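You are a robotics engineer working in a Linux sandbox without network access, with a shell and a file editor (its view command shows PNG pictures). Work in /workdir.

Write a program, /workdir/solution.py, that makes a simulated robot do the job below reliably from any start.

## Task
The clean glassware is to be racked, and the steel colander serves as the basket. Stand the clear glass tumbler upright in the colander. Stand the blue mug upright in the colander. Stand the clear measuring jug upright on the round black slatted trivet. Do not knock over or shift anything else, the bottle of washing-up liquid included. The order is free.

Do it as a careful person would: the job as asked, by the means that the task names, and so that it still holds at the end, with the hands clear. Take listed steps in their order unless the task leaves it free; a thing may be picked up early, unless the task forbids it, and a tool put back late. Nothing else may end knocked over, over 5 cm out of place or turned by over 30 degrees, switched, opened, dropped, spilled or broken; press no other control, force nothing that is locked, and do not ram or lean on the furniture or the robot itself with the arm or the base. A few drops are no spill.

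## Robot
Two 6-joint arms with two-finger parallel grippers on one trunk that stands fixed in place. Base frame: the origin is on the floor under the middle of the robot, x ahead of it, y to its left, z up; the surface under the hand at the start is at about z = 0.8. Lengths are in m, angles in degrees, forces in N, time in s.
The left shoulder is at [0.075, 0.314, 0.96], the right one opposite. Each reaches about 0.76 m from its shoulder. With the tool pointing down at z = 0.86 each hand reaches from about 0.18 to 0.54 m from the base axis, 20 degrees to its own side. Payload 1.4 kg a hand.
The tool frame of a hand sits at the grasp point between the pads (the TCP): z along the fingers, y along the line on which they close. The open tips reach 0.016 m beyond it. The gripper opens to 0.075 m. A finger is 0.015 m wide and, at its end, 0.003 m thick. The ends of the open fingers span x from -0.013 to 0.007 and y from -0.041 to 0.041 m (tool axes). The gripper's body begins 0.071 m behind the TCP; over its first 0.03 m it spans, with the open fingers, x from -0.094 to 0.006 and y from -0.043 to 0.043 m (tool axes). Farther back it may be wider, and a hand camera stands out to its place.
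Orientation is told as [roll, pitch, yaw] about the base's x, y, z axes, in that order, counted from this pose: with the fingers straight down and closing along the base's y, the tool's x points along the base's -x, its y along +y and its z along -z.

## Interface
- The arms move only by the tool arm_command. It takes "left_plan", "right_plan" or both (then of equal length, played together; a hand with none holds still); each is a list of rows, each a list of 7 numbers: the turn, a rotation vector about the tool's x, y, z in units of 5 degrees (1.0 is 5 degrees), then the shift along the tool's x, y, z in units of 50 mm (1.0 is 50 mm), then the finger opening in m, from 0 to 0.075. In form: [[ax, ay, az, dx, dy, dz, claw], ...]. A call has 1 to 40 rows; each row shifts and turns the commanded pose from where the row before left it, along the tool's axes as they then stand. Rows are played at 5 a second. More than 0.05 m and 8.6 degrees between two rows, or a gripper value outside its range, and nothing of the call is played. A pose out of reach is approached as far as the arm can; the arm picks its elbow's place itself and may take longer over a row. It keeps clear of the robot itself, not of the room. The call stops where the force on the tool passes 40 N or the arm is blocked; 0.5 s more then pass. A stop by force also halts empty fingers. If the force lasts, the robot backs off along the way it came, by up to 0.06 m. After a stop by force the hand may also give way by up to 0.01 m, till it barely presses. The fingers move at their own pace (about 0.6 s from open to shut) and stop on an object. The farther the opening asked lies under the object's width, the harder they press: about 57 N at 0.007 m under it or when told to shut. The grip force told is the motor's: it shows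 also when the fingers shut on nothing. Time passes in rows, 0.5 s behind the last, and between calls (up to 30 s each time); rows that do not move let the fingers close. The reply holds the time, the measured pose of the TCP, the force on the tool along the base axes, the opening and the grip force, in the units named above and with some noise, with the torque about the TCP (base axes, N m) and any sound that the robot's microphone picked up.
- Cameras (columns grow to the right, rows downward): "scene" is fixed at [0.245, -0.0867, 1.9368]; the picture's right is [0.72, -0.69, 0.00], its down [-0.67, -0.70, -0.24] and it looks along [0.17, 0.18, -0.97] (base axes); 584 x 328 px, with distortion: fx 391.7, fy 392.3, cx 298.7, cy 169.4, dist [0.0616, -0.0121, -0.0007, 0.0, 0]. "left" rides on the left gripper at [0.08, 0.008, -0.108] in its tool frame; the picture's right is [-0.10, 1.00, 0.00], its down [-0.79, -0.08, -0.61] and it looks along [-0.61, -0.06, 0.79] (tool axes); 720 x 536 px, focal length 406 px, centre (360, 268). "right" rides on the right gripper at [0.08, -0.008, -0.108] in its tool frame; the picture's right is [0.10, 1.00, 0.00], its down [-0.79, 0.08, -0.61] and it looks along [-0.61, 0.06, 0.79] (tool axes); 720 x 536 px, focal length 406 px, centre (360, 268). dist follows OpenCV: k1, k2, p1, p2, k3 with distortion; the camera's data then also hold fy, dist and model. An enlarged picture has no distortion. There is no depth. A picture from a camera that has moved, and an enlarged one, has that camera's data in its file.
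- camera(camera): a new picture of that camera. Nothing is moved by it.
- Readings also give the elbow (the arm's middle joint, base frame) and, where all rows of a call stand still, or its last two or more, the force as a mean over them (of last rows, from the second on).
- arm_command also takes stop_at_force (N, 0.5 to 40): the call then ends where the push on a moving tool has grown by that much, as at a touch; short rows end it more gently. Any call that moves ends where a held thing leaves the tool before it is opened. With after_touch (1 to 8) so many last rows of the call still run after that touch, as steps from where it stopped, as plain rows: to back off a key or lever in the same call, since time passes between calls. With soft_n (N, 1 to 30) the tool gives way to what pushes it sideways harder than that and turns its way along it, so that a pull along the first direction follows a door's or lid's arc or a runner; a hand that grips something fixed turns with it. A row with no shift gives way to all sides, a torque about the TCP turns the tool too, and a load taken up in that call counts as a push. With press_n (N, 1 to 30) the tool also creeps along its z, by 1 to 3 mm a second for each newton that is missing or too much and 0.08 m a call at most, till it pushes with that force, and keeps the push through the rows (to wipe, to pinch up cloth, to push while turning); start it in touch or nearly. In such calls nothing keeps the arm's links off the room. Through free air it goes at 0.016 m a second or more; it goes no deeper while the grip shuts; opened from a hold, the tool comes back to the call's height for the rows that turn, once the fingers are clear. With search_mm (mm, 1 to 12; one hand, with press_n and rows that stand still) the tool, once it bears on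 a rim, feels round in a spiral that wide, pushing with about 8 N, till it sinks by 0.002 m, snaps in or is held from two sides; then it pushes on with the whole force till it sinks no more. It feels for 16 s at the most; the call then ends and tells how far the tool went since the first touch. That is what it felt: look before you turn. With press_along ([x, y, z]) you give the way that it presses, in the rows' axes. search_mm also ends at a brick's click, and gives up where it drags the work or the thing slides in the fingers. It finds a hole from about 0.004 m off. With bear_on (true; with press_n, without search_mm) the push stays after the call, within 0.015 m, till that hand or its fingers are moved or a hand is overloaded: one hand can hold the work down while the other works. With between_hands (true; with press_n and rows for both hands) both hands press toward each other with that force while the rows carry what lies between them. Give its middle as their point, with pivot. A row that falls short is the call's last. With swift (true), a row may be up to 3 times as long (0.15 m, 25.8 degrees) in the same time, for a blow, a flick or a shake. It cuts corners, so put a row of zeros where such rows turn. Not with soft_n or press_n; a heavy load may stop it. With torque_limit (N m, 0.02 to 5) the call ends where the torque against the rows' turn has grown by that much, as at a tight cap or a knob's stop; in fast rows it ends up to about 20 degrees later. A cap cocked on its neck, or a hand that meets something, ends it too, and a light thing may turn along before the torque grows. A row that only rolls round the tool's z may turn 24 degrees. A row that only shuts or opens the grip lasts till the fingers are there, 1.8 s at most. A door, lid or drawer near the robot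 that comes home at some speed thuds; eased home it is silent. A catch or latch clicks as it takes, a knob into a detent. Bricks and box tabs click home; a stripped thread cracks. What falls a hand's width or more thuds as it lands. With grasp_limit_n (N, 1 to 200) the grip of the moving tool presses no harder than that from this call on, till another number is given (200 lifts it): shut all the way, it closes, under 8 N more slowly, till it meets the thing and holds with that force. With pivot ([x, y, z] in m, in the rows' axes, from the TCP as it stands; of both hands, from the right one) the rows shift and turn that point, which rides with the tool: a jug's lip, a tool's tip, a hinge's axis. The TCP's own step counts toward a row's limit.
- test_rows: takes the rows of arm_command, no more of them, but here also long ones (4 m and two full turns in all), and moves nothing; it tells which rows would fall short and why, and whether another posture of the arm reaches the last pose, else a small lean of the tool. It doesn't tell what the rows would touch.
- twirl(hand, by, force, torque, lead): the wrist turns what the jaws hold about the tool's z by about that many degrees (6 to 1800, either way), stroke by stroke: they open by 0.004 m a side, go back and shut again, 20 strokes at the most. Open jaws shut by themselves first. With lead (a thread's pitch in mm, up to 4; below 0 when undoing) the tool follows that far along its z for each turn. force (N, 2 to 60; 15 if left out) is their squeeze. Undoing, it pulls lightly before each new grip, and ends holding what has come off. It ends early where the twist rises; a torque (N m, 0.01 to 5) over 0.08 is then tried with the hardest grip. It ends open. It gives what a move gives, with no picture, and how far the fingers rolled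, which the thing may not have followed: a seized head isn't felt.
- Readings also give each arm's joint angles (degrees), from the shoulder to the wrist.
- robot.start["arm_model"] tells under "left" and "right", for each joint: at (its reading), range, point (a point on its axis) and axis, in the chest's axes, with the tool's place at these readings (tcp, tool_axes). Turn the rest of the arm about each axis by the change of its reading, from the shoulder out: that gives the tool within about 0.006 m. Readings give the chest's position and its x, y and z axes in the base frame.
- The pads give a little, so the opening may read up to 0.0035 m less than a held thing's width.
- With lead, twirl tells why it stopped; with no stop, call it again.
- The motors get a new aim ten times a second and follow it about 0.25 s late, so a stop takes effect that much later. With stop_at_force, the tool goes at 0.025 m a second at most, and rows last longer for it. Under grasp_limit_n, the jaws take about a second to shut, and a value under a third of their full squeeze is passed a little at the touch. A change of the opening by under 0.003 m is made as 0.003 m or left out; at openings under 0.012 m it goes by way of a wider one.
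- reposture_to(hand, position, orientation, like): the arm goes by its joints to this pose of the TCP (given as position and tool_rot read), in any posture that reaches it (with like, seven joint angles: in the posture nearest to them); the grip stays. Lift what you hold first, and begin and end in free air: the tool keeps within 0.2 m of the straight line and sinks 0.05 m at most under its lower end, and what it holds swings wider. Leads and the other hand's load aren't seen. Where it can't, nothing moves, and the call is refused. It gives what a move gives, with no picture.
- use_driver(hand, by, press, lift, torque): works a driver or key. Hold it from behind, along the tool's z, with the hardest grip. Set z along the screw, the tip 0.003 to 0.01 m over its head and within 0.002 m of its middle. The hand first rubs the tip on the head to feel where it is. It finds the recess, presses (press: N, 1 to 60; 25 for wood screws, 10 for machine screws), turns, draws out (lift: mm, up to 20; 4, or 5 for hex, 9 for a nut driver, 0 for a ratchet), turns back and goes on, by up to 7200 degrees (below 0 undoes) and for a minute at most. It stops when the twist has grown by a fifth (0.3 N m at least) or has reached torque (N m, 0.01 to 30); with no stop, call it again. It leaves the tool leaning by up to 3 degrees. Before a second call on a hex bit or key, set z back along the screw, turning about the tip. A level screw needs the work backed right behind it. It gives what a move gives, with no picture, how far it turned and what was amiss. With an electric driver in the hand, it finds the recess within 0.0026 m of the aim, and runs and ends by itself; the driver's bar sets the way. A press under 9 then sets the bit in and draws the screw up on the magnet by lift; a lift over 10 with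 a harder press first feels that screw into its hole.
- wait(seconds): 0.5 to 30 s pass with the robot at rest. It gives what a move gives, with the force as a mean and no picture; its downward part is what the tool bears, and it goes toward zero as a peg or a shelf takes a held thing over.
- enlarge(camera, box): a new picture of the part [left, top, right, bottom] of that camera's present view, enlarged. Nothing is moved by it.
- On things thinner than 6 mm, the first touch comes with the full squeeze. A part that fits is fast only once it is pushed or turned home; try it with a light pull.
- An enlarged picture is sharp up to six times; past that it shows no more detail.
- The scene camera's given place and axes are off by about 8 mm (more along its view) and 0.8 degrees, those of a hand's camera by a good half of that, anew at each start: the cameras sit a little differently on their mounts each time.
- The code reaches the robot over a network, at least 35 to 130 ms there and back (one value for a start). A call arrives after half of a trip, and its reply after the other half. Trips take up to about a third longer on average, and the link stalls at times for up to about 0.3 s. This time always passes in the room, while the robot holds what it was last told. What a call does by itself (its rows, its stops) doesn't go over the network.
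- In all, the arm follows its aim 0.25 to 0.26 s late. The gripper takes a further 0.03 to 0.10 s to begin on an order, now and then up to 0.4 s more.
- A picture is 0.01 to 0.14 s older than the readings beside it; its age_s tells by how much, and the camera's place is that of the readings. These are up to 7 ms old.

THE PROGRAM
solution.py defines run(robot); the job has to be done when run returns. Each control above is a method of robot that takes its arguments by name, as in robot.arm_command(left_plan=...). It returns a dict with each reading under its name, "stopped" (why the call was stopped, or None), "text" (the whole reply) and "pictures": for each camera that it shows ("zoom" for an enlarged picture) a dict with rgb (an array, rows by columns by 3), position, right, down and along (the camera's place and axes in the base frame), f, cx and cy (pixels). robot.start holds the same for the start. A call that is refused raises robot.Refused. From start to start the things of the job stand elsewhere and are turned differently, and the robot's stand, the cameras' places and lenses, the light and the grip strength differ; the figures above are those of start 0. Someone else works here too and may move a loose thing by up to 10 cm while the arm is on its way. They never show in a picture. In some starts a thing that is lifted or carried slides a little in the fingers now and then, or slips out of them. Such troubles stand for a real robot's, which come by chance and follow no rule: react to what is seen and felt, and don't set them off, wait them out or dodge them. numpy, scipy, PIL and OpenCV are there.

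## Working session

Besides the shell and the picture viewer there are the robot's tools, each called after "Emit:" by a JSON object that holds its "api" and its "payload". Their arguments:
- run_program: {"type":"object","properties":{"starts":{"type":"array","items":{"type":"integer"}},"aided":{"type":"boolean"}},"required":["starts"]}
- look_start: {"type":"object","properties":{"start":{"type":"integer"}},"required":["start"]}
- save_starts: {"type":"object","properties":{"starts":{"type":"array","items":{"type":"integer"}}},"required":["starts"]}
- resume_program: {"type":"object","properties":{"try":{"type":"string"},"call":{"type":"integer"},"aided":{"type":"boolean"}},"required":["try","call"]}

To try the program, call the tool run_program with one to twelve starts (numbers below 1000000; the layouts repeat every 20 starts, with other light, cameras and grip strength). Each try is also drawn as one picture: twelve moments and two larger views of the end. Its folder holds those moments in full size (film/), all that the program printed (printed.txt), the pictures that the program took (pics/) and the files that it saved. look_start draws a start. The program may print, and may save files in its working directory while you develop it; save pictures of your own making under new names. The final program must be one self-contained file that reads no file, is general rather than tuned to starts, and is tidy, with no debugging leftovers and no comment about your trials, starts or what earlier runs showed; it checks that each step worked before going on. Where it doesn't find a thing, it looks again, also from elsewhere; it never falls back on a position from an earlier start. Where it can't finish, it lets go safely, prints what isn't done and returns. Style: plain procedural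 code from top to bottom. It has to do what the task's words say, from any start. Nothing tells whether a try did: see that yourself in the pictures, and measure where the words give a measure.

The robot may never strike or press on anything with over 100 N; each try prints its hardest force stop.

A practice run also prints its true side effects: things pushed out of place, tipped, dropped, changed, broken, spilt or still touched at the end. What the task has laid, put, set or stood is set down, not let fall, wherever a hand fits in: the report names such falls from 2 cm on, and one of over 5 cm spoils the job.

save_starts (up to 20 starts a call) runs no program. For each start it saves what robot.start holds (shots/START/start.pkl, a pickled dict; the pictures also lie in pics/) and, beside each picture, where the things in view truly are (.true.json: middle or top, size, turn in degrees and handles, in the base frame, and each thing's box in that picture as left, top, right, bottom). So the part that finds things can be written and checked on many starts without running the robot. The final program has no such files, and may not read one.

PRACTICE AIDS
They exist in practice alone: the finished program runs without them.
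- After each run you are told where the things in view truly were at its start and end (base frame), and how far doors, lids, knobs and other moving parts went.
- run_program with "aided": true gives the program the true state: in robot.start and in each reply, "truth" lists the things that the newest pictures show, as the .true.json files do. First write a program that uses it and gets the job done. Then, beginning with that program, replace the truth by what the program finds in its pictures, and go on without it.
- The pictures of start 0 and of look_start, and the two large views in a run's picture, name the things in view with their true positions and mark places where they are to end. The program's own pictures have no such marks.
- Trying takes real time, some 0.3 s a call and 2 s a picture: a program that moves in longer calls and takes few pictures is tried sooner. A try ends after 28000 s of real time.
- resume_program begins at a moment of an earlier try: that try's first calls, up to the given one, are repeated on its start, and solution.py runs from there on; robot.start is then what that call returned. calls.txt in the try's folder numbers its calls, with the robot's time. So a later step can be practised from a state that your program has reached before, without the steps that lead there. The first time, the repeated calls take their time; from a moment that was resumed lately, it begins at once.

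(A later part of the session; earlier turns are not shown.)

Emit:
{"api": "run_program", "payload": {"starts": [41,43,44,45,46,48,49,50,52,53,54,56], "aided": true}}

```text
start 41: the program ran to its end; ended at 174 s after 155 calls; force stops 0; side effects: mug tipped; mug was dropped, not set down; picture: runs/012_start41/film.png
truly, at the start (base frame, m): tumbler middle [0.425, 0.37, 0.846], turned 112.0 degrees; colander middle [0.404, 0.14, 0.862], turned -2.0 degrees; mug middle [0.3, 0.445, 0.847], turned 107.0 degrees; measuring jug middle [0.392, -0.195, 0.872], turned -58.0 degrees; trivet middle [0.684, -0.025, 0.809], turned 1.0 degrees; washing-up liquid middle [0.728, 0.157, 0.912], turned -178.0 degrees; cup of peas middle [0.58, -0.19, 0.838], turned -90.0 degrees; cup of sweetcorn middle [0.705, -0.235, 0.838], turned -90.0 degrees; top counter unit drawer middle [0.51, 0.655, 0.684], slid to 0.0 (shut 0.0, open 0.475); right burner knob middle [0.589, 0.482, 0.851], turned to 0.0 degrees (shut 0.0, open 160.0); left burner knob middle [0.589, 0.85, 0.851], turned to 0.0 degrees (shut 0.0, open 160.0); pot lid middle [0.915, -0.18, 0.824], turned -90.0 degrees; second counter unit drawer middle [0.51, 0.655, 0.562], slid to 0.0 (shut 0.0, open 0.475)
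truly, at the end (base frame, m): tumbler middle [0.405, 0.121, 0.868], turned 77.0 degrees; colander middle [0.404, 0.14, 0.862], turned -2.0 degrees; mug middle [0.058, 0.617, 0.031], turned -155.0 degrees; measuring jug middle [0.67, -0.023, 0.89], turned -154.0 degrees; trivet middle [0.684, -0.025, 0.809], turned 1.0 degrees; washing-up liquid middle [0.728, 0.157, 0.912], turned -178.0 degrees
truly, parts that move: top counter unit drawer slides from 0 (shut) to 475 (open) mm: 0 at the start, 0 to 0 on the way, 0 at the end; right burner knob turns from 0 (shut) to 160 (open) degrees: 0 at the start, 0 to 0 on the way, 0 at the end; left burner knob turns from 0 (shut) to 160 (open) degrees: 0 at the start, 0 to 0 on the way, 0 at the end; second counter unit drawer slides from 0 (shut) to 475 (open) mm: 0 at the start, 0 to 0 on the way, 0 at the end; dial turns from 0 (shut) to 355 (open) degrees: 0 at the start, 0 to 0 on the way, 0 at the end
mug: stopped in row 7 (left hand): the held thing left the tool; the commanded pose is now the measured one
Not done: the mug is not seen standing at the colander.
END jug off 0.008 z 0.818 tilt 0; mug off 0.586 z -0.017 tilt 89; tumbler off 0.019 z 0.822 tilt 0; m-t 0.602

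start 43: the program ran to its end; ended at 191 s after 154 calls; force stops 0; side effects: none; picture: runs/012_start43/film.png
truly, at the start (base frame, m): tumbler middle [0.526, 0.263, 0.846], turned 116.0 degrees; colander middle [0.452, -0.033, 0.862], turned -4.0 degrees; mug middle [0.374, 0.289, 0.847], turned -161.0 degrees; measuring jug middle [0.429, -0.3, 0.872], turned -78.0 degrees; trivet middle [0.754, -0.093, 0.809], turned -92.0 degrees; washing-up liquid middle [0.827, 0.048, 0.912], turned -166.0 degrees; cup of peas middle [0.63, -0.29, 0.838], turned -90.0 degrees; cup of sweetcorn middle [0.755, -0.335, 0.838], turned -90.0 degrees; right burner knob middle [0.639, 0.382, 0.851], turned to 0.0 degrees (shut 0.0, open 160.0); top counter unit drawer middle [0.56, 0.555, 0.684], slid to 0.0 (shut 0.0, open 0.475)
truly, at the end (base frame, m): tumbler middle [0.446, 0.021, 0.897], turned 81.0 degrees; colander middle [0.45, -0.03, 0.862], turned -6.0 degrees; mug middle [0.438, -0.052, 0.87], turned 171.0 degrees; measuring jug middle [0.751, -0.096, 0.89], turned -147.0 degrees; trivet middle [0.754, -0.093, 0.809], turned -92.0 degrees; washing-up liquid middle [0.827, 0.048, 0.912], turned -166.0 degrees
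truly, parts that move: right burner knob turns from 0 (shut) to 160 (open) degrees: 0 at the start, 0 to 0 on the way, 0 at the end; top counter unit drawer slides from 0 (shut) to 475 (open) mm: 0 at the start, 0 to 0 on the way, 0 at the end; dial turns from 0 (shut) to 355 (open) degrees: 0 at the start, 0 to 0 on the way, 0 at the end
END jug off 0.010 z 0.818 tilt 0; mug off 0.026 z 0.823 tilt 1; tumbler off 0.051 z 0.851 tilt 5; m-t 0.077

start 44: the program ran to its end; ended at 265 s after 213 calls; force stops 0; side effects: none; picture: runs/012_start44/film.png
truly, at the start (base frame, m): tumbler middle [0.459, 0.442, 0.846], turned -178.0 degrees; colander middle [0.55, 0.1, 0.862], turned -90.0 degrees; mug middle [0.417, 0.322, 0.847], turned 21.0 degrees; measuring jug middle [0.479, -0.206, 0.872], turned 108.0 degrees; trivet middle [0.77, -0.03, 0.809], turned -90.0 degrees; washing-up liquid middle [0.791, 0.124, 0.912], turned 160.0 degrees; cup of peas middle [0.68, -0.19, 0.838], turned -90.0 degrees; top counter unit drawer middle [0.61, 0.655, 0.684], slid to 0.0 (shut 0.0, open 0.475); right burner knob middle [0.689, 0.482, 0.851], turned to 0.0 degrees (shut 0.0, open 160.0)
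truly, at the end (base frame, m): tumbler middle [0.541, 0.15, 0.896], turned 147.0 degrees; colander middle [0.549, 0.102, 0.862], turned -91.0 degrees; mug middle [0.573, 0.073, 0.87], turned -12.0 degrees; measuring jug middle [0.575, -0.21, 0.872], turned 89.0 degrees; trivet middle [0.77, -0.03, 0.809], turned -90.0 degrees; washing-up liquid middle [0.791, 0.124, 0.912], turned 160.0 degrees
truly, parts that move: top counter unit drawer slides from 0 (shut) to 475 (open) mm: 0 at the start, 0 to 0 on the way, 0 at the end; right burner knob turns from 0 (shut) to 160 (open) degrees: 0 at the start, 0 to 0 on the way, 0 at the end; second counter unit drawer slides from 0 (shut) to 475 (open) mm: 0 at the start, 0 to 0 on the way, 0 at the end; left burner knob turns from 0 (shut) to 160 (open) degrees: 0 at the start, 0 to 0 on the way, 0 at the end
jug: the held thing came down on something too high
jug: the jug isn't where it was seen before
jug: the jug isn't where it was seen before
jug: the jug isn't where it was seen before
jug: the jug isn't where it was seen before
jug: the jug isn't where it was seen before
jug: the jug isn't where it was seen before
Not done: the jug is not seen standing at the trivet.
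END jug off 0.276 z 0.799 tilt 0; mug off 0.026 z 0.823 tilt 1; tumbler off 0.049 z 0.850 tilt 3; m-t 0.074

start 45: the program ran to its end; ended at 202 s after 159 calls; force stops 0; side effects: none; picture: runs/012_start45/film.png
truly, at the start (base frame, m): tumbler middle [0.521, 0.272, 0.846], turned 168.0 degrees; colander middle [0.486, 0.048, 0.862], turned 171.0 degrees; mug middle [0.412, 0.432, 0.847], turned 152.0 degrees; measuring jug middle [0.48, -0.272, 0.872], turned -65.0 degrees; trivet middle [0.77, -0.08, 0.809], turned -90.0 degrees; washing-up liquid middle [0.932, 0.057, 0.912], turned 107.0 degrees; top counter unit drawer middle [0.61, 0.605, 0.684], slid to 0.0 (shut 0.0, open 0.475); cup of peas middle [0.68, -0.24, 0.838], turned -90.0 degrees; right burner knob middle [0.689, 0.432, 0.851], turned to 0.0 degrees (shut 0.0, open 160.0); second counter unit drawer middle [0.61, 0.605, 0.562], slid to 0.0 (shut 0.0, open 0.475)
truly, at the end (base frame, m): tumbler middle [0.482, 0.105, 0.896], turned 142.0 degrees; colander middle [0.482, 0.054, 0.862], turned 166.0 degrees; mug middle [0.498, 0.033, 0.87], turned 14.0 degrees; measuring jug middle [0.763, -0.081, 0.89], turned -165.0 degrees; trivet middle [0.77, -0.08, 0.809], turned -90.0 degrees; washing-up liquid middle [0.932, 0.057, 0.912], turned 107.0 degrees
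truly, parts that move: top counter unit drawer slides from 0 (shut) to 475 (open) mm: 0 at the start, 0 to 0 on the way, 0 at the end; right burner knob turns from 0 (shut) to 160 (open) degrees: 0 at the start, 0 to 0 on the way, 0 at the end; second counter unit drawer slides from 0 (shut) to 475 (open) mm: 0 at the start, 0 to 0 on the way, 0 at the end; dial turns from 0 (shut) to 355 (open) degrees: 0 at the start, 0 to 0 on the way, 0 at the end; left burner knob turns from 0 (shut) to 160 (open) degrees: 0 at the start, 0 to 0 on the way, 0 at the end
END jug off 0.008 z 0.818 tilt 0; mug off 0.026 z 0.823 tilt 0; tumbler off 0.051 z 0.850 tilt 6; m-t 0.077

start 46: the program ran to its end; ended at 188 s after 157 calls; force stops 0; side effects: none; picture: runs/012_start46/film.png
truly, at the start (base frame, m): tumbler middle [0.611, 0.256, 0.846], turned -135.0 degrees; colander middle [0.486, 0.033, 0.862], turned 2.0 degrees; mug middle [0.413, 0.262, 0.847], turned -22.0 degrees; measuring jug middle [0.519, -0.273, 0.872], turned 112.0 degrees; trivet middle [0.751, -0.13, 0.809], turned -177.0 degrees; washing-up liquid middle [0.807, 0.046, 0.912], turned 19.0 degrees; cup of peas middle [0.68, -0.29, 0.838], turned -90.0 degrees; right burner knob middle [0.689, 0.382, 0.851], turned to 0.0 degrees (shut 0.0, open 160.0); top counter unit drawer middle [0.61, 0.555, 0.684], slid to 0.0 (shut 0.0, open 0.475)
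truly, at the end (base frame, m): tumbler middle [0.491, 0.087, 0.895], turned -147.0 degrees; colander middle [0.483, 0.039, 0.862], turned -2.0 degrees; mug middle [0.499, 0.003, 0.87], turned -31.0 degrees; measuring jug middle [0.742, -0.136, 0.89], turned -169.0 degrees; trivet middle [0.751, -0.13, 0.809], turned -177.0 degrees; washing-up liquid middle [0.807, 0.046, 0.912], turned 19.0 degrees
truly, parts that move: right burner knob turns from 0 (shut) to 160 (open) degrees: 0 at the start, 0 to 0 on the way, 0 at the end; top counter unit drawer slides from 0 (shut) to 475 (open) mm: 0 at the start, 0 to 0 on the way, 0 at the end
END jug off 0.006 z 0.818 tilt 0; mug off 0.026 z 0.823 tilt 2; tumbler off 0.049 z 0.849 tilt 4; m-t 0.075

start 48: the program ran to its end; ended at 198 s after 174 calls; force stops 0; side effects: none; picture: runs/012_start48/film.png
truly, at the start (base frame, m): tumbler middle [0.562, 0.305, 0.846], turned -68.0 degrees; colander middle [0.5, 0.05, 0.862], turned -90.0 degrees; mug middle [0.409, 0.312, 0.847], turned 81.0 degrees; measuring jug middle [0.457, -0.27, 0.872], turned -44.0 degrees; trivet middle [0.72, -0.08, 0.809], turned -90.0 degrees; washing-up liquid middle [0.772, 0.073, 0.912], turned 163.0 degrees; cup of peas middle [0.63, -0.24, 0.838], turned -90.0 degrees; top counter unit drawer middle [0.56, 0.605, 0.684], slid to 0.0 (shut 0.0, open 0.475); right burner knob middle [0.639, 0.432, 0.851], turned to 0.0 degrees (shut 0.0, open 160.0); cup of sweetcorn middle [0.755, -0.285, 0.838], turned -90.0 degrees; second counter unit drawer middle [0.56, 0.605, 0.562], slid to 0.0 (shut 0.0, open 0.475); left burner knob middle [0.639, 0.8, 0.851], turned to 0.0 degrees (shut 0.0, open 160.0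)
truly, at the end (base frame, m): tumbler middle [0.499, 0.105, 0.896], turned -86.0 degrees; colander middle [0.495, 0.055, 0.862], turned -95.0 degrees; mug middle [0.511, 0.031, 0.87], turned 7.0 degrees; measuring jug middle [0.72, -0.096, 0.89], turned -144.0 degrees; trivet middle [0.72, -0.08, 0.809], turned -90.0 degrees; washing-up liquid middle [0.772, 0.073, 0.912], turned 163.0 degrees
truly, parts that move: top counter unit drawer slides from 0 (shut) to 475 (open) mm: 0 at the start, 0 to 0 on the way, 0 at the end; right burner knob turns from 0 (shut) to 160 (open) degrees: 0 at the start, 0 to 0 on the way, 0 at the end; second counter unit drawer slides from 0 (shut) to 475 (open) mm: 0 at the start, 0 to 0 on the way, 0 at the end; left burner knob turns from 0 (shut) to 160 (open) degrees: 0 at the start, 0 to 0 on the way, 0 at the end; dial turns from 0 (shut) to 355 (open) degrees: 0 at the start, 0 to 0 on the way, 0 at the end
jug: the jug has been moved
END jug off 0.014 z 0.818 tilt 0; mug off 0.026 z 0.823 tilt 0; tumbler off 0.050 z 0.850 tilt 6; m-t 0.077

start 49: the program ran to its end; ended at 202 s after 176 calls; force stops 0; side effects: none; picture: runs/012_start49/film.png
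truly, at the start (base frame, m): tumbler middle [0.472, 0.282, 0.846], turned -98.0 degrees; colander middle [0.5, 0.05, 0.862], turned -90.0 degrees; mug middle [0.45, 0.411, 0.847], turned 65.0 degrees; measuring jug middle [0.416, -0.221, 0.872], turned -30.0 degrees; trivet middle [0.725, -0.058, 0.809], turned -93.0 degrees; washing-up liquid middle [0.817, 0.107, 0.912], turned 107.0 degrees; cup of peas middle [0.63, -0.24, 0.838], turned -90.0 degrees; top counter unit drawer middle [0.56, 0.605, 0.684], slid to 0.0 (shut 0.0, open 0.475); right burner knob middle [0.639, 0.432, 0.851], turned to 0.0 degrees (shut 0.0, open 160.0); cup of sweetcorn middle [0.755, -0.285, 0.838], turned -90.0 degrees; left burner knob middle [0.639, 0.8, 0.851], turned to 0.0 degrees (shut 0.0, open 160.0); second counter unit drawer middle [0.56, 0.605, 0.562], slid to 0.0 (shut 0.0, open 0.475)
truly, at the end (base frame, m): tumbler middle [0.497, 0.101, 0.896], turned -106.0 degrees; colander middle [0.499, 0.051, 0.862], turned -91.0 degrees; mug middle [0.518, 0.032, 0.87], turned 22.0 degrees; measuring jug middle [0.712, -0.08, 0.89], turned -136.0 degrees; trivet middle [0.725, -0.058, 0.809], turned -93.0 degrees; washing-up liquid middle [0.817, 0.107, 0.912], turned 107.0 degrees
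truly, parts that move: top counter unit drawer slides from 0 (shut) to 475 (open) mm: 0 at the start, 0 to 0 on the way, 0 at the end; right burner knob turns from 0 (shut) to 160 (open) degrees: 0 at the start, 0 to 0 on the way, 0 at the end; left burner knob turns from 0 (shut) to 160 (open) degrees: 0 at the start, 0 to 0 on the way, 0 at the end; second counter unit drawer slides from 0 (shut) to 475 (open) mm: 0 at the start, 0 to 0 on the way, 0 at the end; dial turns from 0 (shut) to 355 (open) degrees: 0 at the start, 0 to 0 on the way, 0 at the end
mug: stopped in row 6 (left hand): the held thing left the tool; the commanded pose is now the measured one
END jug off 0.012 z 0.818 tilt 0; mug off 0.026 z 0.823 tilt 0; tumbler off 0.050 z 0.850 tilt 5; m-t 0.076

start 50: the program ran to its end; ended at 150 s after 119 calls; force stops 0; side effects: none; picture: runs/012_start50/film.png
truly, at the start (base frame, m): tumbler middle [0.56, 0.225, 0.846], turned -42.0 degrees; colander middle [0.491, 0.018, 0.862], turned 7.0 degrees; mug middle [0.435, 0.349, 0.847], turned -9.0 degrees; measuring jug middle [0.475, -0.277, 0.872], turned 146.0 degrees; trivet middle [0.77, -0.13, 0.809], turned -90.0 degrees; washing-up liquid middle [0.842, 0.028, 0.912], turned 145.0 degrees; right burner knob middle [0.689, 0.382, 0.851], turned to 0.0 degrees (shut 0.0, open 160.0); cup of peas middle [0.68, -0.29, 0.838], turned -90.0 degrees; top counter unit drawer middle [0.61, 0.555, 0.684], slid to 0.0 (shut 0.0, open 0.475)
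truly, at the end (base frame, m): tumbler middle [0.497, 0.07, 0.893], turned -55.0 degrees; colander middle [0.49, 0.023, 0.862], turned 5.0 degrees; mug middle [0.503, -0.013, 0.87], turned -29.0 degrees; measuring jug middle [0.733, -0.151, 0.89], turned -165.0 degrees; trivet middle [0.77, -0.13, 0.809], turned -90.0 degrees; washing-up liquid middle [0.842, 0.028, 0.912], turned 145.0 degrees
truly, parts that move: right burner knob turns from 0 (shut) to 160 (open) degrees: 0 at the start, 0 to 0 on the way, 0 at the end; top counter unit drawer slides from 0 (shut) to 475 (open) mm: 0 at the start, 0 to 0 on the way, 0 at the end; dial turns from 0 (shut) to 355 (open) degrees: 0 at the start, 0 to 0 on the way, 0 at the end
END jug off 0.029 z 0.818 tilt 0; mug off 0.027 z 0.823 tilt 3; tumbler off 0.048 z 0.847 tilt 8; m-t 0.075

start 52: the program ran to its end; ended at 147 s after 133 calls; force stops 0; side effects: none; picture: runs/012_start52/film.png
truly, at the start (base frame, m): tumbler middle [0.511, 0.269, 0.846], turned -118.0 degrees; colander middle [0.451, -0.037, 0.862], turned -94.0 degrees; mug middle [0.372, 0.306, 0.847], turned -25.0 degrees; measuring jug middle [0.469, -0.3, 0.872], turned 90.0 degrees; trivet middle [0.72, -0.13, 0.809], turned -90.0 degrees; washing-up liquid middle [0.684, 0.043, 0.912], turned -162.0 degrees; right burner knob middle [0.639, 0.382, 0.851], turned to 0.0 degrees (shut 0.0, open 160.0); cup of peas middle [0.63, -0.29, 0.838], turned -90.0 degrees
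truly, at the end (base frame, m): tumbler middle [0.511, 0.269, 0.846], turned -118.0 degrees; colander middle [0.446, -0.042, 0.862], turned -89.0 degrees; mug middle [0.446, -0.079, 0.87], turned -87.0 degrees; measuring jug middle [0.713, -0.135, 0.89], turned -153.0 degrees; trivet middle [0.72, -0.13, 0.809], turned -90.0 degrees; washing-up liquid middle [0.684, 0.043, 0.912], turned -162.0 degrees
truly, parts that move: right burner knob turns from 0 (shut) to 160 (open) degrees: 0 at the start, 0 to 0 on the way, 0 at the end; dial turns from 0 (shut) to 355 (open) degrees: 0 at the start, 0 to 0 on the way, 0 at the end; top counter unit drawer slides from 0 (shut) to 475 (open) mm: 0 at the start, 0 to 0 on the way, 0 at the end; second counter unit drawer slides from 0 (shut) to 475 (open) mm: 0 at the start, 0 to 0 on the way, 0 at the end
Not done: the mug is not seen standing at the colander.
END jug off 0.006 z 0.818 tilt 0; mug off 0.018 z 0.823 tilt 0; tumbler off 0.318 z 0.800 tilt 0; m-t 0.336

start 53: the program ran to its end; ended at 145 s after 134 calls; force stops 0; side effects: mug broken; mug was dropped, not set down; picture: runs/012_start53/film.png
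truly, at the start (base frame, m): tumbler middle [0.511, 0.413, 0.846], turned -39.0 degrees; colander middle [0.5, 0.1, 0.862], turned -90.0 degrees; mug middle [0.372, 0.421, 0.847], turned 167.0 degrees; measuring jug middle [0.428, -0.178, 0.872], turned 168.0 degrees; trivet middle [0.72, -0.03, 0.809], turned -90.0 degrees; washing-up liquid middle [0.664, 0.115, 0.912], turned 82.0 degrees; cup of peas middle [0.63, -0.19, 0.838], turned -90.0 degrees; top counter unit drawer middle [0.56, 0.655, 0.684], slid to 0.0 (shut 0.0, open 0.475); right burner knob middle [0.639, 0.482, 0.851], turned to 0.0 degrees (shut 0.0, open 160.0); second counter unit drawer middle [0.56, 0.655, 0.562], slid to 0.0 (shut 0.0, open 0.475)
truly, at the end (base frame, m): tumbler middle [0.507, 0.077, 0.868], turned -73.0 degrees; colander middle [0.5, 0.1, 0.862], turned -90.0 degrees; mug middle [8.104, -43.1, -60.005], turned 54.0 degrees; measuring jug middle [0.702, -0.046, 0.89], turned -149.0 degrees; trivet middle [0.72, -0.03, 0.809], turned -90.0 degrees; washing-up liquid middle [0.664, 0.115, 0.912], turned 82.0 degrees
truly, parts that move: top counter unit drawer slides from 0 (shut) to 475 (open) mm: 0 at the start, 0 to 0 on the way, 0 at the end; right burner knob turns from 0 (shut) to 160 (open) degrees: 0 at the start, 0 to 0 on the way, 0 at the end; second counter unit drawer slides from 0 (shut) to 475 (open) mm: 0 at the start, 0 to 0 on the way, 0 at the end; dial turns from 0 (shut) to 355 (open) degrees: 0 at the start, 0 to 0 on the way, 0 at the end; left burner knob turns from 0 (shut) to 160 (open) degrees: 0 at the start, 0 to 0 on the way, 0 at the end
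mug: the mug isn't where it was seen before
mug: stopped in row 10 (left hand): the held thing left the tool; the commanded pose is now the measured one
Not done: the mug is not seen standing at the colander.
END jug off 0.010 z 0.818 tilt 0; mug off 43.877 z -60.053 tilt 75; tumbler off 0.024 z 0.822 tilt 0; m-t 43.853

start 54: the program ran to its end; ended at 198 s after 169 calls; force stops 0; side effects: tumbler was let fall 4 cm into its place; picture: runs/012_start54/film.png
truly, at the start (base frame, m): tumbler middle [0.549, 0.273, 0.846], turned -49.0 degrees; colander middle [0.5, 0.05, 0.862], turned -90.0 degrees; mug middle [0.378, 0.305, 0.847], turned 131.0 degrees; measuring jug middle [0.447, -0.204, 0.872], turned 3.0 degrees; trivet middle [0.72, -0.08, 0.809], turned -90.0 degrees; washing-up liquid middle [0.831, 0.102, 0.912], turned -76.0 degrees; cup of peas middle [0.63, -0.24, 0.838], turned -90.0 degrees; cup of sweetcorn middle [0.755, -0.285, 0.838], turned -90.0 degrees; right burner knob middle [0.639, 0.432, 0.851], turned to 0.0 degrees (shut 0.0, open 160.0); top counter unit drawer middle [0.56, 0.605, 0.684], slid to 0.0 (shut 0.0, open 0.475)
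truly, at the end (base frame, m): tumbler middle [0.49, 0.105, 0.877], turned -76.0 degrees; colander middle [0.495, 0.06, 0.862], turned -99.0 degrees; mug middle [0.479, 0.023, 0.873], turned -170.0 degrees; measuring jug middle [0.717, -0.093, 0.89], turned -145.0 degrees; trivet middle [0.72, -0.08, 0.809], turned -90.0 degrees; washing-up liquid middle [0.831, 0.102, 0.912], turned -76.0 degrees
truly, parts that move: right burner knob turns from 0 (shut) to 160 (open) degrees: 0 at the start, 0 to 0 on the way, 0 at the end; top counter unit drawer slides from 0 (shut) to 475 (open) mm: 0 at the start, 0 to 0 on the way, 0 at the end; dial turns from 0 (shut) to 355 (open) degrees: 0 at the start, 0 to 0 on the way, 0 at the end
jug: the jug has been moved
END jug off 0.010 z 0.818 tilt 0; mug off 0.034 z 0.826 tilt 29; tumbler off 0.045 z 0.831 tilt 23; m-t 0.079

start 56: the program ran to its end; ended at 59 s after 43 calls; force stops 0; side effects: jug tipped; jug is still touched; picture: runs/012_start56/film.png
truly, at the start (base frame, m): tumbler middle [0.508, 0.263, 0.846], turned -101.0 degrees; colander middle [0.5, 0.05, 0.862], turned -90.0 degrees; mug middle [0.471, 0.403, 0.847], turned 65.0 degrees; measuring jug middle [0.389, -0.217, 0.872], turned 137.0 degrees; trivet middle [0.739, -0.074, 0.809], turned -177.0 degrees; washing-up liquid middle [0.791, 0.082, 0.912], turned 26.0 degrees; cup of peas middle [0.63, -0.24, 0.838], turned -90.0 degrees; cup of sweetcorn middle [0.755, -0.285, 0.838], turned -90.0 degrees; right burner knob middle [0.639, 0.432, 0.851], turned to 0.0 degrees (shut 0.0, open 160.0); wooden spatula middle [0.81, 0.2, 0.806], turned -2.0 degrees
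truly, at the end (base frame, m): tumbler middle [0.508, 0.263, 0.846], turned -101.0 degrees; colander middle [0.501, 0.062, 0.862], turned -88.0 degrees; mug middle [0.471, 0.403, 0.847], turned 65.0 degrees; measuring jug middle [0.32, -0.162, 0.876], turned 129.0 degrees; trivet middle [0.739, -0.074, 0.809], turned -177.0 degrees; washing-up liquid middle [0.791, 0.082, 0.912], turned 26.0 degrees; cup of peas middle [0.63, -0.24, 0.838], turned -90.0 degrees
truly, parts that move: right burner knob turns from 0 (shut) to 160 (open) degrees: 0 at the start, 0 to 0 on the way, 0 at the end; dial turns from 0 (shut) to 355 (open) degrees: 0 at the start, 0 to 0 on the way, 0 at the end
jug: the held thing came down on something too high
right hand: the held thing came down on something too high
right hand: the held thing came down on something too high
right hand: the held thing came down on something too high
Giving up: the right hand can't get clear
Not done: the jug is not seen standing at the trivet.
Not done: the mug is not seen standing at the colander.
Not done: the tumbler is not seen standing at the colander.
END jug off 0.422 z 0.803 tilt 77; mug off 0.326 z 0.799 tilt 0; tumbler off 0.201 z 0.800 tilt 0; m-t 0.131
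```

```bash
cd /workdir; python3 dev/holds.py runs/012_* | cut -c5-200 | sed 's/start//; s/ F[0-9]* / /g; s/ F [0-9.]* / /; s/\.\([] ]\)/\1/g; s/  */ /g'
```

```text
41 jug depth 43 w 6.2 55.3 t3 [ 15 55 -30] -> z0.979 d[-12 7 9] w 5.1 t7
41 jug depth 52 w 20.9 55.1 t1 [ 88 15 -21] -> z1.027 d[16 5 47] w 20.9 t11 -> z1.007 d[-23 -2 -51] w 20.9 t5 -> z0.967 d[-5 -1 1] w 20.9 t2 -> z0.940 d[ 5 -0 
41 mug depth 24 w 8.6 54.8 t2 [ -4 -42 -24] -> z0.977 d[ 214 182 -881] w 0.0 t110
43 jug depth 33 w 6.0 51.5 t0 [ 8 55 -40]
43 jug depth 46 w 21.3 50.4 t0 [ 89 4 -27] -> z1.035 d[ -3 3 -12] w 21.3 t1
43 mug depth 27 w 7.5 51.5 t3 [ 5 -35 -20] -> z1.055 d[ -5 -6 -10] w 6.8 t14 -> z0.940 d[-2 1 -6] w 6.0 t4
43 tumbler depth 38 w 8.8 51.2 t2 [ 4 -32 -8] -> z1.055 d[ 0 -5 -1] w 8.8 t4
44 jug depth 38 w 4.0 49.7 t2 [ -5 55 -34] -> z0.979 d[ 3 -2 -6] w 4.0 t23 -> z1.005 d[-0 -1 6] w 4.0 t7
44 mug depth 28 w 8.1 49.9 t3 [ 4 37 -20]
44 tumbler depth 32 w 8.1 50.3 t2 [ 2 -38 -14] -> z1.056 d[ 2 4 -2] w 8.1 t5
45 jug depth 32 w 5.8 55.1 t6 [ 7 49 -40]
45 jug depth 37 w 21.1 54.8 t0 [ 87 3 -35] -> z1.039 d[ 2 -0 -4] w 20.7 t2
45 mug depth 32 w 8.5 54.9 t3 [ -2 36 -16] -> z1.057 d[ 2 1 -6] w 8.5 t5 -> z1.058 d[-6 4 -5] w 8.5 t9 -> z0.932 d[5 2 3] w 8.2 t3
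45 tumbler depth 37 w 9.9 54.9 t2 [ 4 -35 -9] -> z1.064 d[ -5 0 -12] w 9.9 t2 -> z1.058 d[3 6 8] w 9.9 t0
46 jug depth 27 w 3.3 53.1 t1 [ 3 55 -45]
46 jug depth 43 w 19.8 52.8 t0 [ 84 -3 -29] -> z1.039 d[-1 -3 -3] w 19.8 t1
46 mug depth 37 w 8.6 53.3 t6 [ -1 37 -11] -> z0.886 d[-1 3 -3] w 8.6 t2
46 tumbler depth 36 w 8.3 53.1 t1 [ 5 -35 -10]
48 jug depth 37 w 5.3 53.4 t1 [ 10 55 -36] -> z0.977 d[0 3 7] w 5.3 t2
48 jug depth 54 w 21.3 52.9 t0 [ 91 3 -18] -> z1.023 d[15 -8 58] w 21.3 t11 -> z0.998 d[-19 2 -59] w 21.3 t5 -> z0.932 d[1 0 6] w 21.3 t1 -> z0.938 d[-16 6 -
48 mug depth 35 w 8.4 53.1 t4 [ 2 34 -13]
48 tumbler depth 47 w 9.9 52.5 t3 [ 5 -33 1] -> z0.924 d[ 0 -4 1] w 9.9 t1
49 jug depth 37 w 5.9 56.9 t1 [ 7 51 -35] -> z0.981 d[-6 1 -2] w 5.2 t6
49 jug depth 45 w 19.2 57.4 t0 [ 81 8 -28] -> z1.036 d[-2 3 -8] w 19.2 t5 -> z0.975 d[-1 -4 1] w 19.2 t2
49 mug depth 27 w 7.0 57.1 t2 [ 8 -37 -20] -> z0.962 d[-25 23 -95] w 0.0 t0
50 jug depth 57 w 20.1 53.2 t0 [ 77 -3 -15] -> z1.016 d[21 7 93] w 20.1 t18 -> z0.991 d[-25 -4 -84] w 20.1 t9 -> z0.957 d[-6 1 -8] w 20.1 t5 -> z0.930 d[3 0 6.
50 mug depth 30 w 7.0 53.2 t2 [ 5 35 -18] -> z1.053 d[ 3 -7 5] w 7.0 t17 -> z0.933 d[-2 2 -7] w 7.0 t1
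50 tumbler depth 45 w 9.2 53.4 t5 [ 4 -37 -1]
52 jug depth 30 w 4.1 52.0 t0 [ 12 55 -42] -> z0.989 d[ 2 0 -5] w 4.4 t2 -> z0.992 d[-7 -7 -4] w 4.1 t6
52 jug depth 43 w 21.5 51.9 t0 [ 96 -8 -30] -> z1.034 d[ 4 -1 21] w 21.5 t2 -> z1.002 d[ -8 2 -20] w 21.5 t6 -> z0.985 d[ -5 2 -14] w 21.5 t9 -> z0.960 d[ -7 
52 mug depth 21 w 8.1 52.0 t4 [ 6 -39 -26] -> z1.053 d[-11 13 -9] w 7.0 t11 -> z0.905 d[3 3 2] w 7.0 t1
53 jug depth 57 w 21.2 52.7 t0 [ 85 4 -16] -> z1.064 d[ -9 -3 -38] w 21.5 t16 -> z1.042 d[10 -1 8] w 21.5 t7 -> z0.993 d[ -7 -0 -11] w 21.5 t10
53 mug depth 22 w 7.0 52.9 t1 [ 10 -36 -26] -> z1.036 d[ -18 195 -194] w 0.0 t90
54 jug depth 38 w 5.5 54.2 t1 [ 8 53 -34]
54 jug depth 53 w 20.7 54.0 t0 [ 88 6 -19] -> z1.063 d[-2 -1 -7] w 20.4 t5 -> z1.039 d[-2 -3 -5] w 20.4 t2
54 mug depth 32 w 9.2 53.5 t3 [ 7 -36 -16] -> z1.058 d[-1 -0 -5] w 9.2 t5 -> z1.063 d[-19 13 -25] w 9.2 t2 -> z1.014 d[ 7 -1 16] w 9.2 t1 -> z0.931 d[14 -3 2] 
54 tumbler depth 35 w 9.1 53.5 t5 [ 1 -40 -11] -> z1.068 d[-13 2 -26] w 7.7 t3 -> z1.059 d[ 9 7 13] w 6.9 t2 -> z1.020 d[3 1 4] w 6.9 t3
```

```bash
cd /workdir && for s in 41 49 53; do grep -B9 '!! mug: stopped' runs/012_start$s/trace.txt | grep -v 'sight' | cut -c1-150; echo; done; tail -12 runs/012_start52/trace.txt | cut -c1-250
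```

```text
84 t109 take_by_rim l19 [0.258 0.398 0.967] e [ 0 -1  2] [ -4 -18  79] F [2 1 2] w 0.04 mug[0.306 0.427 0.894]t0 col[0.404 0.14  0.924]t0 
    look_at mug [0.305 0.433 0.9  ] err [-0.  7.  5.] slant 0.0@0 yaw 114 s 1.36 skew 3.7@-115
86 t111 take_by_rim l4 [0.273 0.439 0.935] e [ 2 -2  3] [ -1 -23  78] F [1 0 2] w 0.04 mug[0.306 0.427 0.894]t0 col[0.404 0.14  0.924]t0 
    look_at mug [0.302 0.437 0.899] err [-3. 10.  5.] slant 0.0@0 yaw 112 s 1.22 skew 4.1@-114
88 t113 close_at l7 [0.269 0.444 0.872] e [ 1 -1  5] [ -1 -23  78] F [0 0 2] w 0.04 mug[0.306 0.427 0.894]t0 col[0.404 0.14  0.924]t0 
89 t114 close_at l1 [0.268 0.444 0.872] e [0 0 4] [ -1 -23  78] F [0 0 1] w 0.0086 mug[0.308 0.432 0.895]t2 col[0.404 0.14  0.924]t0 
90 t117 rack_cup l12 [0.268 0.443 0.977] e [  0  -1 -93] [  0 -22  78] F [-1  0  0] w 0.0 mug[0.161 0.671 0.119]t110 col[0.404 0.14  0.924]t0 stopped 
!! mug: stopped in row 7 (left hand): the held thing left the tool; the commanded pose is now the measured one

    look_at mug [0.438 0.391 0.902] err [-4. -3.  8.] slant 0.0@0 yaw -70 s 1.44 skew 4.5@-42
85 t102 take_by_rim l3 [0.421 0.418 0.936] e [-3 -5  1] [  4 -17  22] F [-5  0 -1] w 0.04 mug[0.442 0.394 0.894]t0 col[0.5   0.05  0.924]t0 
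    look_at mug [0.439 0.393 0.902] err [-3. -1.  8.] slant 0.0@0 yaw -68 s 1.35 skew 4.4@-40
87 t105 close_at l7 [0.429 0.423 0.875] e [ 5 -2  5] [  4 -18  22] F [1 0 1] w 0.04 mug[0.442 0.394 0.894]t0 col[0.5   0.05  0.924]t0 
88 t106 close_at l2 [0.426 0.427 0.869] e [ 6 -1  4] [  4 -17  22] F [0 0 2] w 0.04 mug[0.442 0.394 0.894]t0 col[0.5   0.05  0.924]t0 
89 t107 close_at l1 [0.426 0.427 0.868] e [6 0 3] [  4 -17  22] F [ 1 -1  1] w 0.007 mug[0.447 0.396 0.895]t2 col[0.5   0.05  0.924]t0 
90 t109 rack_cup l12 [0.423 0.429 0.962] e [  -3    2 -108] [  4 -16  22] F [-1  0  0] w 0.0 mug[0.41  0.409 0.894]t0 col[0.5   0.05  0.924]t0 stopped
!! mug: stopped in row 6 (left hand): the held thing left the tool; the commanded pose is now the measured one

    look_at mug [0.398 0.481 0.907] err [-8. -6. 13.] slant 0.0@0 yaw -69 s 1.45 skew 5.7@-45
63 t78 take_by_rim l3 [0.375 0.508 0.941] e [-1 -1  1] [  5 -19  37] F [-4 -2 -1] w 0.04 mug[0.406 0.487 0.894]t0 col[0.5   0.1   0.924]t0 
    look_at mug [0.398 0.483 0.907] err [-8. -4. 12.] slant 0.0@0 yaw -64 s 1.26 skew 5.6@-35
65 t81 close_at l7 [0.378 0.511 0.88 ] e [2 0 5] [  5 -18  37] F [ 0 -1  2] w 0.04 mug[0.406 0.487 0.894]t0 col[0.5   0.1   0.924]t0 
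66 t82 close_at l2 [0.376 0.51  0.874] e [2 0 4] [  5 -17  37] F [-2 -1  1] w 0.04 mug[0.406 0.487 0.894]t0 col[0.5   0.1   0.924]t0 
67 t83 close_at l1 [0.375 0.511 0.874] e [1 0 4] [  6 -17  37] F [0 0 1] w 0.007 mug[0.406 0.488 0.895]t1 col[0.5   0.1   0.924]t0 
68 t86 rack_cup l12 [0.375 0.51  1.036] e [  0  -1 -34] [  6 -18  37] F [0 0 0] w 0.0 mug[0.274 0.632 0.863]t90 col[0.5   0.1   0.924]t0 stopped in ro
!! mug: stopped in row 10 (left hand): the held thing left the tool; the commanded pose is now the measured one

100 t125 set_down l2 [ 0.46  -0.046  0.907] e [-4 10 -5] [  4 -24 -44] F [-2  2  1] w 0.007 mug[ 0.445 -0.061  0.918]t1 col[ 0.447 -0.041  0.925]t0 
101 t126 set_down l2 [ 0.461 -0.046  0.905] e [-4 10  1] [  3 -24 -44] F [ 4 -2  3] w 0.007 mug[ 0.445 -0.061  0.917]t1 col[ 0.446 -0.042  0.925]t0 
102 t128 set_down l2 [ 0.46  -0.045  0.905] e [-5 11  9] [  4 -25 -44] F [ 5 -2  7] w 0.007 mug[ 0.445 -0.061  0.917]t1 col[ 0.446 -0.042  0.924]t0 
103 t129 let_go l3 [ 0.46  -0.044  0.906] e [0 1 1] [  4 -25 -44] F [ 6 -5  2] w 0.007 mug[ 0.445 -0.061  0.917]t1 col[ 0.446 -0.042  0.924]t0 
104 t130 let_go l1 [ 0.459 -0.044  0.903] e [-1  2 -1] [  4 -25 -44] F [ 3 -3  1] w 0.03 mug[ 0.445 -0.06   0.917]t0 col[ 0.446 -0.042  0.924]t0 
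105 t132 let_go l7 [ 0.46  -0.043  0.988] e [ 0  2 -2] [  4 -26 -44] F [-6  7 -5] w 0.03 mug[ 0.445 -0.06   0.917]t0 col[ 0.446 -0.042  0.924]t0 
106 t138 park l29 [0.153 0.555 1.069] e [ 1  2 -1] [ -3 -12  70] F [1 3 2] w 0.03 mug[ 0.445 -0.06   0.917]t0 col[ 0.446 -0.042  0.924]t0 
    survey col [ 0.453 -0.037  0.925] 1.02 | tri [ 0.722 -0.127  0.818] 1.31 | jug [ 0.728 -0.126  0.963] 1.01 y-153 | tum [ 0.45  -0.066  0.944] 0.96
    survey col [ 0.453 -0.037  0.925] 1.02 | tri [ 0.722 -0.127  0.818] 1.32 | jug [ 0.728 -0.126  0.963] 1.02 y-153 | tum [ 0.45  -0.066  0.944] 0.96
    survey col [ 0.453 -0.037  0.925] 1.02 | tri [ 0.722 -0.127  0.818] 1.32 | jug [ 0.728 -0.126  0.963] 1.01 y-153 | tum [ 0.45  -0.066  0.944] 0.96
!! Not done: the mug is not seen standing at the colander.
!! END jug off 0.006 z 0.818 tilt 0; mug off 0.018 z 0.823 tilt 0; tumbler off 0.318 z 0.800 tilt 0; m-t 0.336
```

```bash
cd /workdir && cat > dev/tr.sh <<'E'
#!/bin/sh
# compact trace: tr.sh run from to
awk -v a=$2 -v b=$3 '/^[0-9]/{n=$1} n>=a&&n<=b' /workdir/runs/$1/trace.txt | sed 's/  */ /g; s/\[ /[/g; s/ \]/]/g; s/\b0\././g; s/slant .0@0 //' | awk '{if($1=="sight"){p=$0;next} if(p!=""&&$1!="look_at")print p; p=""; print}' | cut -c1-${4:-170}
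E
chmod +x dev/tr.sh; dev/tr.sh 012_start56 11 30 110; echo; dev/tr.sh 012_start44 11 27 110; dev/tr.sh 012_start44 45 62 150;  echo; dev/tr.sh 012_start50 16 26 130
```

```text
12 t16 rack_jug r14 [.338 -.172 1.022] e [1 -2 2] [0 -20 -42] F [2 1 3] w .0649 jug[.4 -.227 .945]t0 tri[.739 
 look_at jug [.398 -.226 .951] err [-2. . 7.] yaw 134 s .96 skew 2.1@-164
14 t18 rack_jug r7 [.313 -.141 .935] e [-1 1 2] [3 -43 -48] F [2 0 2] w .0649 jug[.4 -.227 .945]t0 tri[.739 -.
 moved_by jug [-. -. .]
17 t20 close_at r5 [.334 -.159 .907] e [-1 4 4] [4 -44 -48] F [0 2 1] w .0649 jug[.4 -.227 .945]t0 tri[.739 -.
18 t21 close_at r2 [.335 -.163 .902] e [-2 4 3] [3 -44 -47] F [-2 -1 1] w .0649 jug[.4 -.227 .945]t0 tri[.739 
19 t23 close_at r1 [.335 -.162 .902] e [-2 4 3] [3 -44 -47] F [0 1 2] w .0211 jug[.4 -.228 .946]t0 tri[.739 -.
20 t26 rack_jug r13 [.335 -.162 1.059] e [0 1 -11] [4 -44 -48] F [1 0 -4] w .0218 jug[.366 -.196 1.034]t51 tri
21 t30 rack_jug r17 [.627 -.125 1.038] e [-7 -1 -12] [-1 -47 29] F [-10 -2 -5] w .0218 jug[.668 -.105 1.013]t4
 moved_by trivet [. . .]
24 t31 rack_jug r3 [.637 -.121 1.016] e [-9 -3 -5] [-1 -46 29] F [-7 -2 -3] w .0218 jug[.676 -.102 .992]t49 tr
25 t32 set_down r3 [.642 -.118 1.007] e [-4 0 11] [-1 -46 29] F [-12 -3 -2] w .0218 jug[.678 -.101 .983]t51 tr
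26 t34 set_down r3 [.649 -.115 1.007] e [-1 3 21] [-1 -48 29] F [0 0 5] w .0218 jug[.682 -.099 .983]t53 tri[.7
27 t35 set_down r2 [.652 -.113 1.006] e [3 5 28] [0 -48 29] F [-7 -2 2] w .0218 jug[.683 -.098 .982]t55 tri[.7
28 t36 set_down r2 [.653 -.112 1.002] e [4 6 32] [0 -49 29] F [3 1 7] w .0218 jug[.683 -.1 .978]t57 tri[.739 -
!! jug: the held thing came down on something too high
29 t41 clear_hand r24 [.333 -.161 1.002] e [-3 2 0] [2 -43 -47] F [1 1 0] w .0218 jug[.345 -.184 .977]t63 tri[
30 t42 set_down r3 [.332 -.162 .987] e [-3 1 0] [2 -43 -47] F [2 3 3] w .0218 jug[.344 -.185 .962]t63 tri[.739

12 t16 take_by_rim r14 [.418 -.239 1.017] e [0 2 2] [1 -10 -39] F [-2 0 -1] w .04 jug[.483 -.22 .945]t0 tri[.7
 look_at jug [.496 -.229 .943] err [13. -9. -1.] yaw 103 s .76 skew 2.5@-23
14 t18 take_by_rim r4 [.458 -.273 .976] e [-3 0 1] [-1 -8 -39] F [-5 1 -2] w .04 jug[.557 -.218 .945]t0 tri[.7
 look_at jug [.556 -.243 .947] err [-1. -24. 3.] yaw 101 s .47 skew 5.4@-83
16 t20 take_by_rim r4 [.52 -.288 .98] e [0 -1 0] [6 -9 -40] F [1 1 0] w .04 jug[.557 -.218 .945]t0 tri[.77 -.0
 look_at jug [.572 -.225 .945] err [15. -7. .] yaw 99 s .58 skew 1.7@-29
18 t21 take_by_rim r3 [.535 -.269 .98] e [-1 0 3] [5 -13 -40] F [-8 -1 -4] w .04 jug[.557 -.218 .945]t0 tri[.7
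 look_at jug [.571 -.224 .944] err [14. -6. -.] yaw 98 s .54 skew 2.9@-36
20 t24 close_at r7 [.536 -.269 .913] e [0 -1 7] [0 -8 -39] F [0 1 2] w .04 jug[.557 -.218 .945]t0 tri[.77 -.03
21 t25 close_at r2 [.536 -.268 .906] e [0 -1 7] [0 -7 -39] F [-2 0 0] w .04 jug[.557 -.218 .945]t0 tri[.77 -.0
22 t26 close_at r1 [.539 -.266 .908] e [4 2 9] [1 -7 -39] F [-1 1 2] w .004 jug[.57 -.22 .947]t2 tri[.77 -.03 
23 t28 turn_jug r7 [.535 -.269 .973] e [-1 -1 -13] [4 -12 -40] F [10 1 2] w .004 jug[.568 -.225 1.011]t3 tri[.
24 t36 turn_jug r37 [.607 -.269 .979] e [-3 -4 -8] [-12 -26 48] F [0 0 -1] w .004 jug[.586 -.229 1.002]t23 tri
25 t39 set_down r10 [.608 -.268 .979] e [-2 -3 2] [-12 -25 48] F [4 0 2] w .004 jug[.587 -.229 1.002]t23 tri[.
26 t42 set_down r14 [.61 -.266 .978] e [-2 -4 11] [-12 -26 48] F [1 0 5] w .004 jug[.589 -.228 1.002]t24 tri[.
27 t46 set_down r14 [.611 -.266 .977] e [-1 -4 19] [-12 -26 48] F [0 0 5] w .004 jug[.589 -.227 1.002]t23 tri[
45 t77 let_go r7 [.543 -.268 .986] e [1 -1 -7] [7 -14 -40] F [-2 0 -2] w .0297 jug[.575 -.224 .945]t0 tri[.77 -.03 .818]t0 
46 t81 park r18 [.154 -.558 1.069] e [2 -4 -2] [-1 -13 -70] F [2 -3 3] w .0297 jug[.575 -.224 .945]t0 tri[.77 -.03 .818]t0 
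 survey col [.55 .107 .925] .82 | tri [.771 -.027 .818] .79 | mug [.396 .331 .895] 1.14 y21 | jug [.574 -.224 .945] .87 y89 | tum [.457 .458 .892] .85
== rack jug
56 t89 take_by_rim r18 [.507 -.234 1.02] e [0 -3 5] [1 -28 -52] F [1 -1 3] w .0398 jug[.575 -.224 .945]t0 tri[.77 -.03 .818]t0 
 look_at jug [.589 -.239 .938] err [14. -14. -7.] yaw 83 s .64 skew .4@-110
58 t91 take_by_rim r4 [.543 -.276 .975] e [-1 -2 5] [1 -30 -52] F [2 1 2] w .0398 jug[.575 -.224 .945]t0 tri[.77 -.03 .818]t0 
 sight jug [.629 -.275 .913] err [55. -50. -32.] slant 4.4@-160 yaw 79 s .35
!! jug: the jug isn't where it was seen before
60 t96 park r19 [.153 -.558 1.072] e [0 -4 2] [0 -15 -70] F [2 -2 2] w .0398 jug[.575 -.224 .945]t0 tri[.77 -.03 .818]t0 
 survey col [.55 .107 .925] .82 | tri [.771 -.027 .818] .79 | mug [.396 .331 .895] 1.13 y21 | jug [.574 -.224 .945] .87 y89 | tum [.457 .458 .892] .85
== rack jug

17 t20 close_at r5 [.421 -.244 .888] e [0 1 5] [-5 -40 -30] F [1 1 2] w .0649 jug[.487 -.285 .945]t0 tri[.77 -.13 .818]t0 
18 t21 close_at r1 [.422 -.244 .888] e [1 1 5] [-5 -40 -30] F [-3 0 2] w .0201 jug[.487 -.285 .946]t0 tri[.77 -.13 .818]t0 
19 t25 rack_jug r14 [.416 -.244 1.063] e [-6 1 -7] [-7 -38 -29] F [-4 -2 -5] w .0201 jug[.481 -.284 1.117]t3 tri[.77 -.13 .818]t0 
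20 t28 rack_jug r12 [.654 -.17 1.016] e [-11 0 -34] [-1 -46 14] F [13 2 2] w .0201 jug[.739 -.144 1.175]t18 tri[.77 -.13 .818]t0 
 moved_by trivet [-. -. .]
23 t30 rack_jug r4 [.668 -.166 .991] e [-9 1 -10] [-1 -47 14] F [-14 -2 -6] w .0201 jug[.737 -.145 1.065]t9 tri[.77 -.13 .818]t0 
24 t31 set_down r5 [.668 -.168 .957] e [-9 -1 -19] [-1 -43 14] F [0 0 -2] w .0201 jug[.731 -.147 1.017]t5 tri[.77 -.13 .818]t0 
25 t33 set_down r4 [.675 -.166 .95] e [-9 0 -16] [-1 -44 14] F [-13 -2 -5] w .0201 jug[.737 -.145 1.013]t6 tri[.77 -.13 .818]t0 
26 t34 set_down r5 [.676 -.166 .945] e [-9 0 -14] [-1 -44 14] F [-4 -1 -2] w .0201 jug[.738 -.145 1.008]t6 tri[.77 -.13 .818]t0 
```

```bash
cd /workdir && dev/tr.sh 012_start54 137 161 170
```

```text
137 t168 take_by_rim l11 [.531 .295 .958] e [3 0 -4] [-4 -21 -4] F [8 0 3] w .04 tum[.549 .273 .892]t0 mug[.516 .023 .921]t25 col[.5 .05 .924]t0 
 look_at tumbler [.542 .28 .903] err [-7. 7. 11.] yaw -3 s .71 skew 5.5@164
139 t169 take_by_rim l3 [.545 .314 .934] e [0 -2 0] [-2 -24 -5] F [3 -1 1] w .04 tum[.549 .273 .892]t0 mug[.516 .023 .921]t25 col[.5 .05 .924]t0 
 look_at tumbler [.548 .282 .899] err [-1. 9. 7.] yaw -14 s .74 skew 6.5@162
141 t172 close_at l8 [.552 .316 .869] e [1 -2 8] [-2 -26 -5] F [1 -1 1] w .04 tum[.549 .273 .892]t0 mug[.516 .023 .921]t25 col[.5 .05 .924]t0 
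142 t173 close_at l3 [.552 .318 .861] e [2 -2 8] [-2 -26 -5] F [1 0 2] w .04 tum[.549 .273 .892]t0 mug[.516 .023 .921]t25 col[.5 .05 .924]t0 
143 t174 close_at l1 [.552 .317 .86] e [2 -3 8] [-2 -26 -4] F [1 -1 2] w .0091 tum[.55 .277 .895]t5 mug[.516 .023 .921]t25 col[.5 .05 .924]t0 
144 t177 rack_cup l12 [.565 .318 1.068] e [12 1 -2] [0 -33 -5] F [-11 0 -10] w .0077 tum[.555 .281 1.074]t3 mug[.516 .023 .921]t25 col[.5 .05 .924]t0 
 sight tumbler [.598 .273 1.053] err [42. -8. -21.] slant 12.7@178 yaw -1 s .37
146 t180 rack_cup l8 [.516 .146 1.059] e [15 -4 -11] [-1 -28 -19] F [10 -3 1] w .0069 tum[.504 .117 1.08]t2 mug[.516 .023 .921]t25 col[.5 .05 .924]t0 
 moved_by colander [-. -. .]
149 t182 rack_cup l4 [.501 .152 1.02] e [0 2 -8] [-1 -24 -19] F [9 -3 3] w .0069 tum[.491 .123 1.045]t3 mug[.516 .023 .921]t25 col[.5 .05 .924]t0 
 sight mug [.498 .044 .937] err [-19. 21. 16.] slant 21.6@152 yaw -78 s 1.12
151 t184 set_down l5 [.509 .151 .96] e [-3 -2 -15] [-1 -24 -19] F [6 -3 0] w .0069 tum[.497 .12 .985]t3 mug[.516 .023 .921]t25 col[.5 .05 .924]t0 
152 t185 set_down l3 [.511 .151 .952] e [-4 -5 -14] [-1 -26 -20] F [6 -4 -2] w .0069 tum[.5 .12 .976]t1 mug[.516 .023 .921]t25 col[.5 .05 .924]t0 
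153 t186 set_down l2 [.511 .15 .948] e [-4 -6 -10] [-1 -27 -20] F [6 -4 0] w .0069 tum[.5 .119 .972]t1 mug[.516 .023 .921]t25 col[.5 .05 .924]t0 
154 t187 set_down l2 [.511 .15 .947] e [-4 -6 -3] [-1 -28 -20] F [7 -4 3] w .0069 tum[.5 .119 .972]t2 mug[.516 .023 .921]t25 col[.5 .05 .924]t0 
155 t188 set_down l2 [.511 .15 .947] e [-4 -5 5] [-1 -28 -20] F [5 -3 6] w .0067 tum[.5 .119 .972]t2 mug[.516 .023 .921]t25 col[.5 .05 .925]t0 
156 t189 set_down l2 [.518 .151 .946] e [3 -5 13] [0 -30 -20] F [4 -4 7] w .0069 tum[.509 .12 .972]t4 mug[.505 .024 .921]t25 col[.493 .054 .925]t0 
157 t190 let_go l3 [.518 .15 .947] e [0 -1 1] [-1 -30 -20] F [1 -1 1] w .0067 tum[.509 .12 .972]t4 mug[.505 .024 .921]t25 col[.493 .054 .924]t0 
158 t191 let_go l1 [.517 .148 .948] e [-1 -3 1] [-1 -30 -20] F [2 -1 1] w .0297 tum[.49 .105 .923]t23 mug[.498 .026 .92]t29 col[.495 .06 .924]t0 
159 t193 let_go l7 [.517 .149 1.034] e [-1 -2 3] [-1 -31 -20] F [-5 2 -4] w .0297 tum[.49 .105 .923]t23 mug[.498 .026 .92]t29 col[.495 .06 .924]t0 
160 t197 park l21 [.154 .555 1.068] e [1 2 -2] [-4 -12 71] F [1 2 1] w .0297 tum[.49 .105 .923]t23 mug[.498 .026 .92]t29 col[.495 .06 .924]t0 
 survey col [.501 .043 .925] 1.11 | tri [.727 -.096 .818] 1.46 | mug [.475 .02 .917] .76 y-21 | jug [.737 -.1 .963] 1.02 y-146 | tum [.497 .107 .944] .51
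!! END jug off .010 z .818 tilt 0; mug off .034 z .826 tilt 29; tumbler off .045 z .831 tilt 23; m-t .079
```

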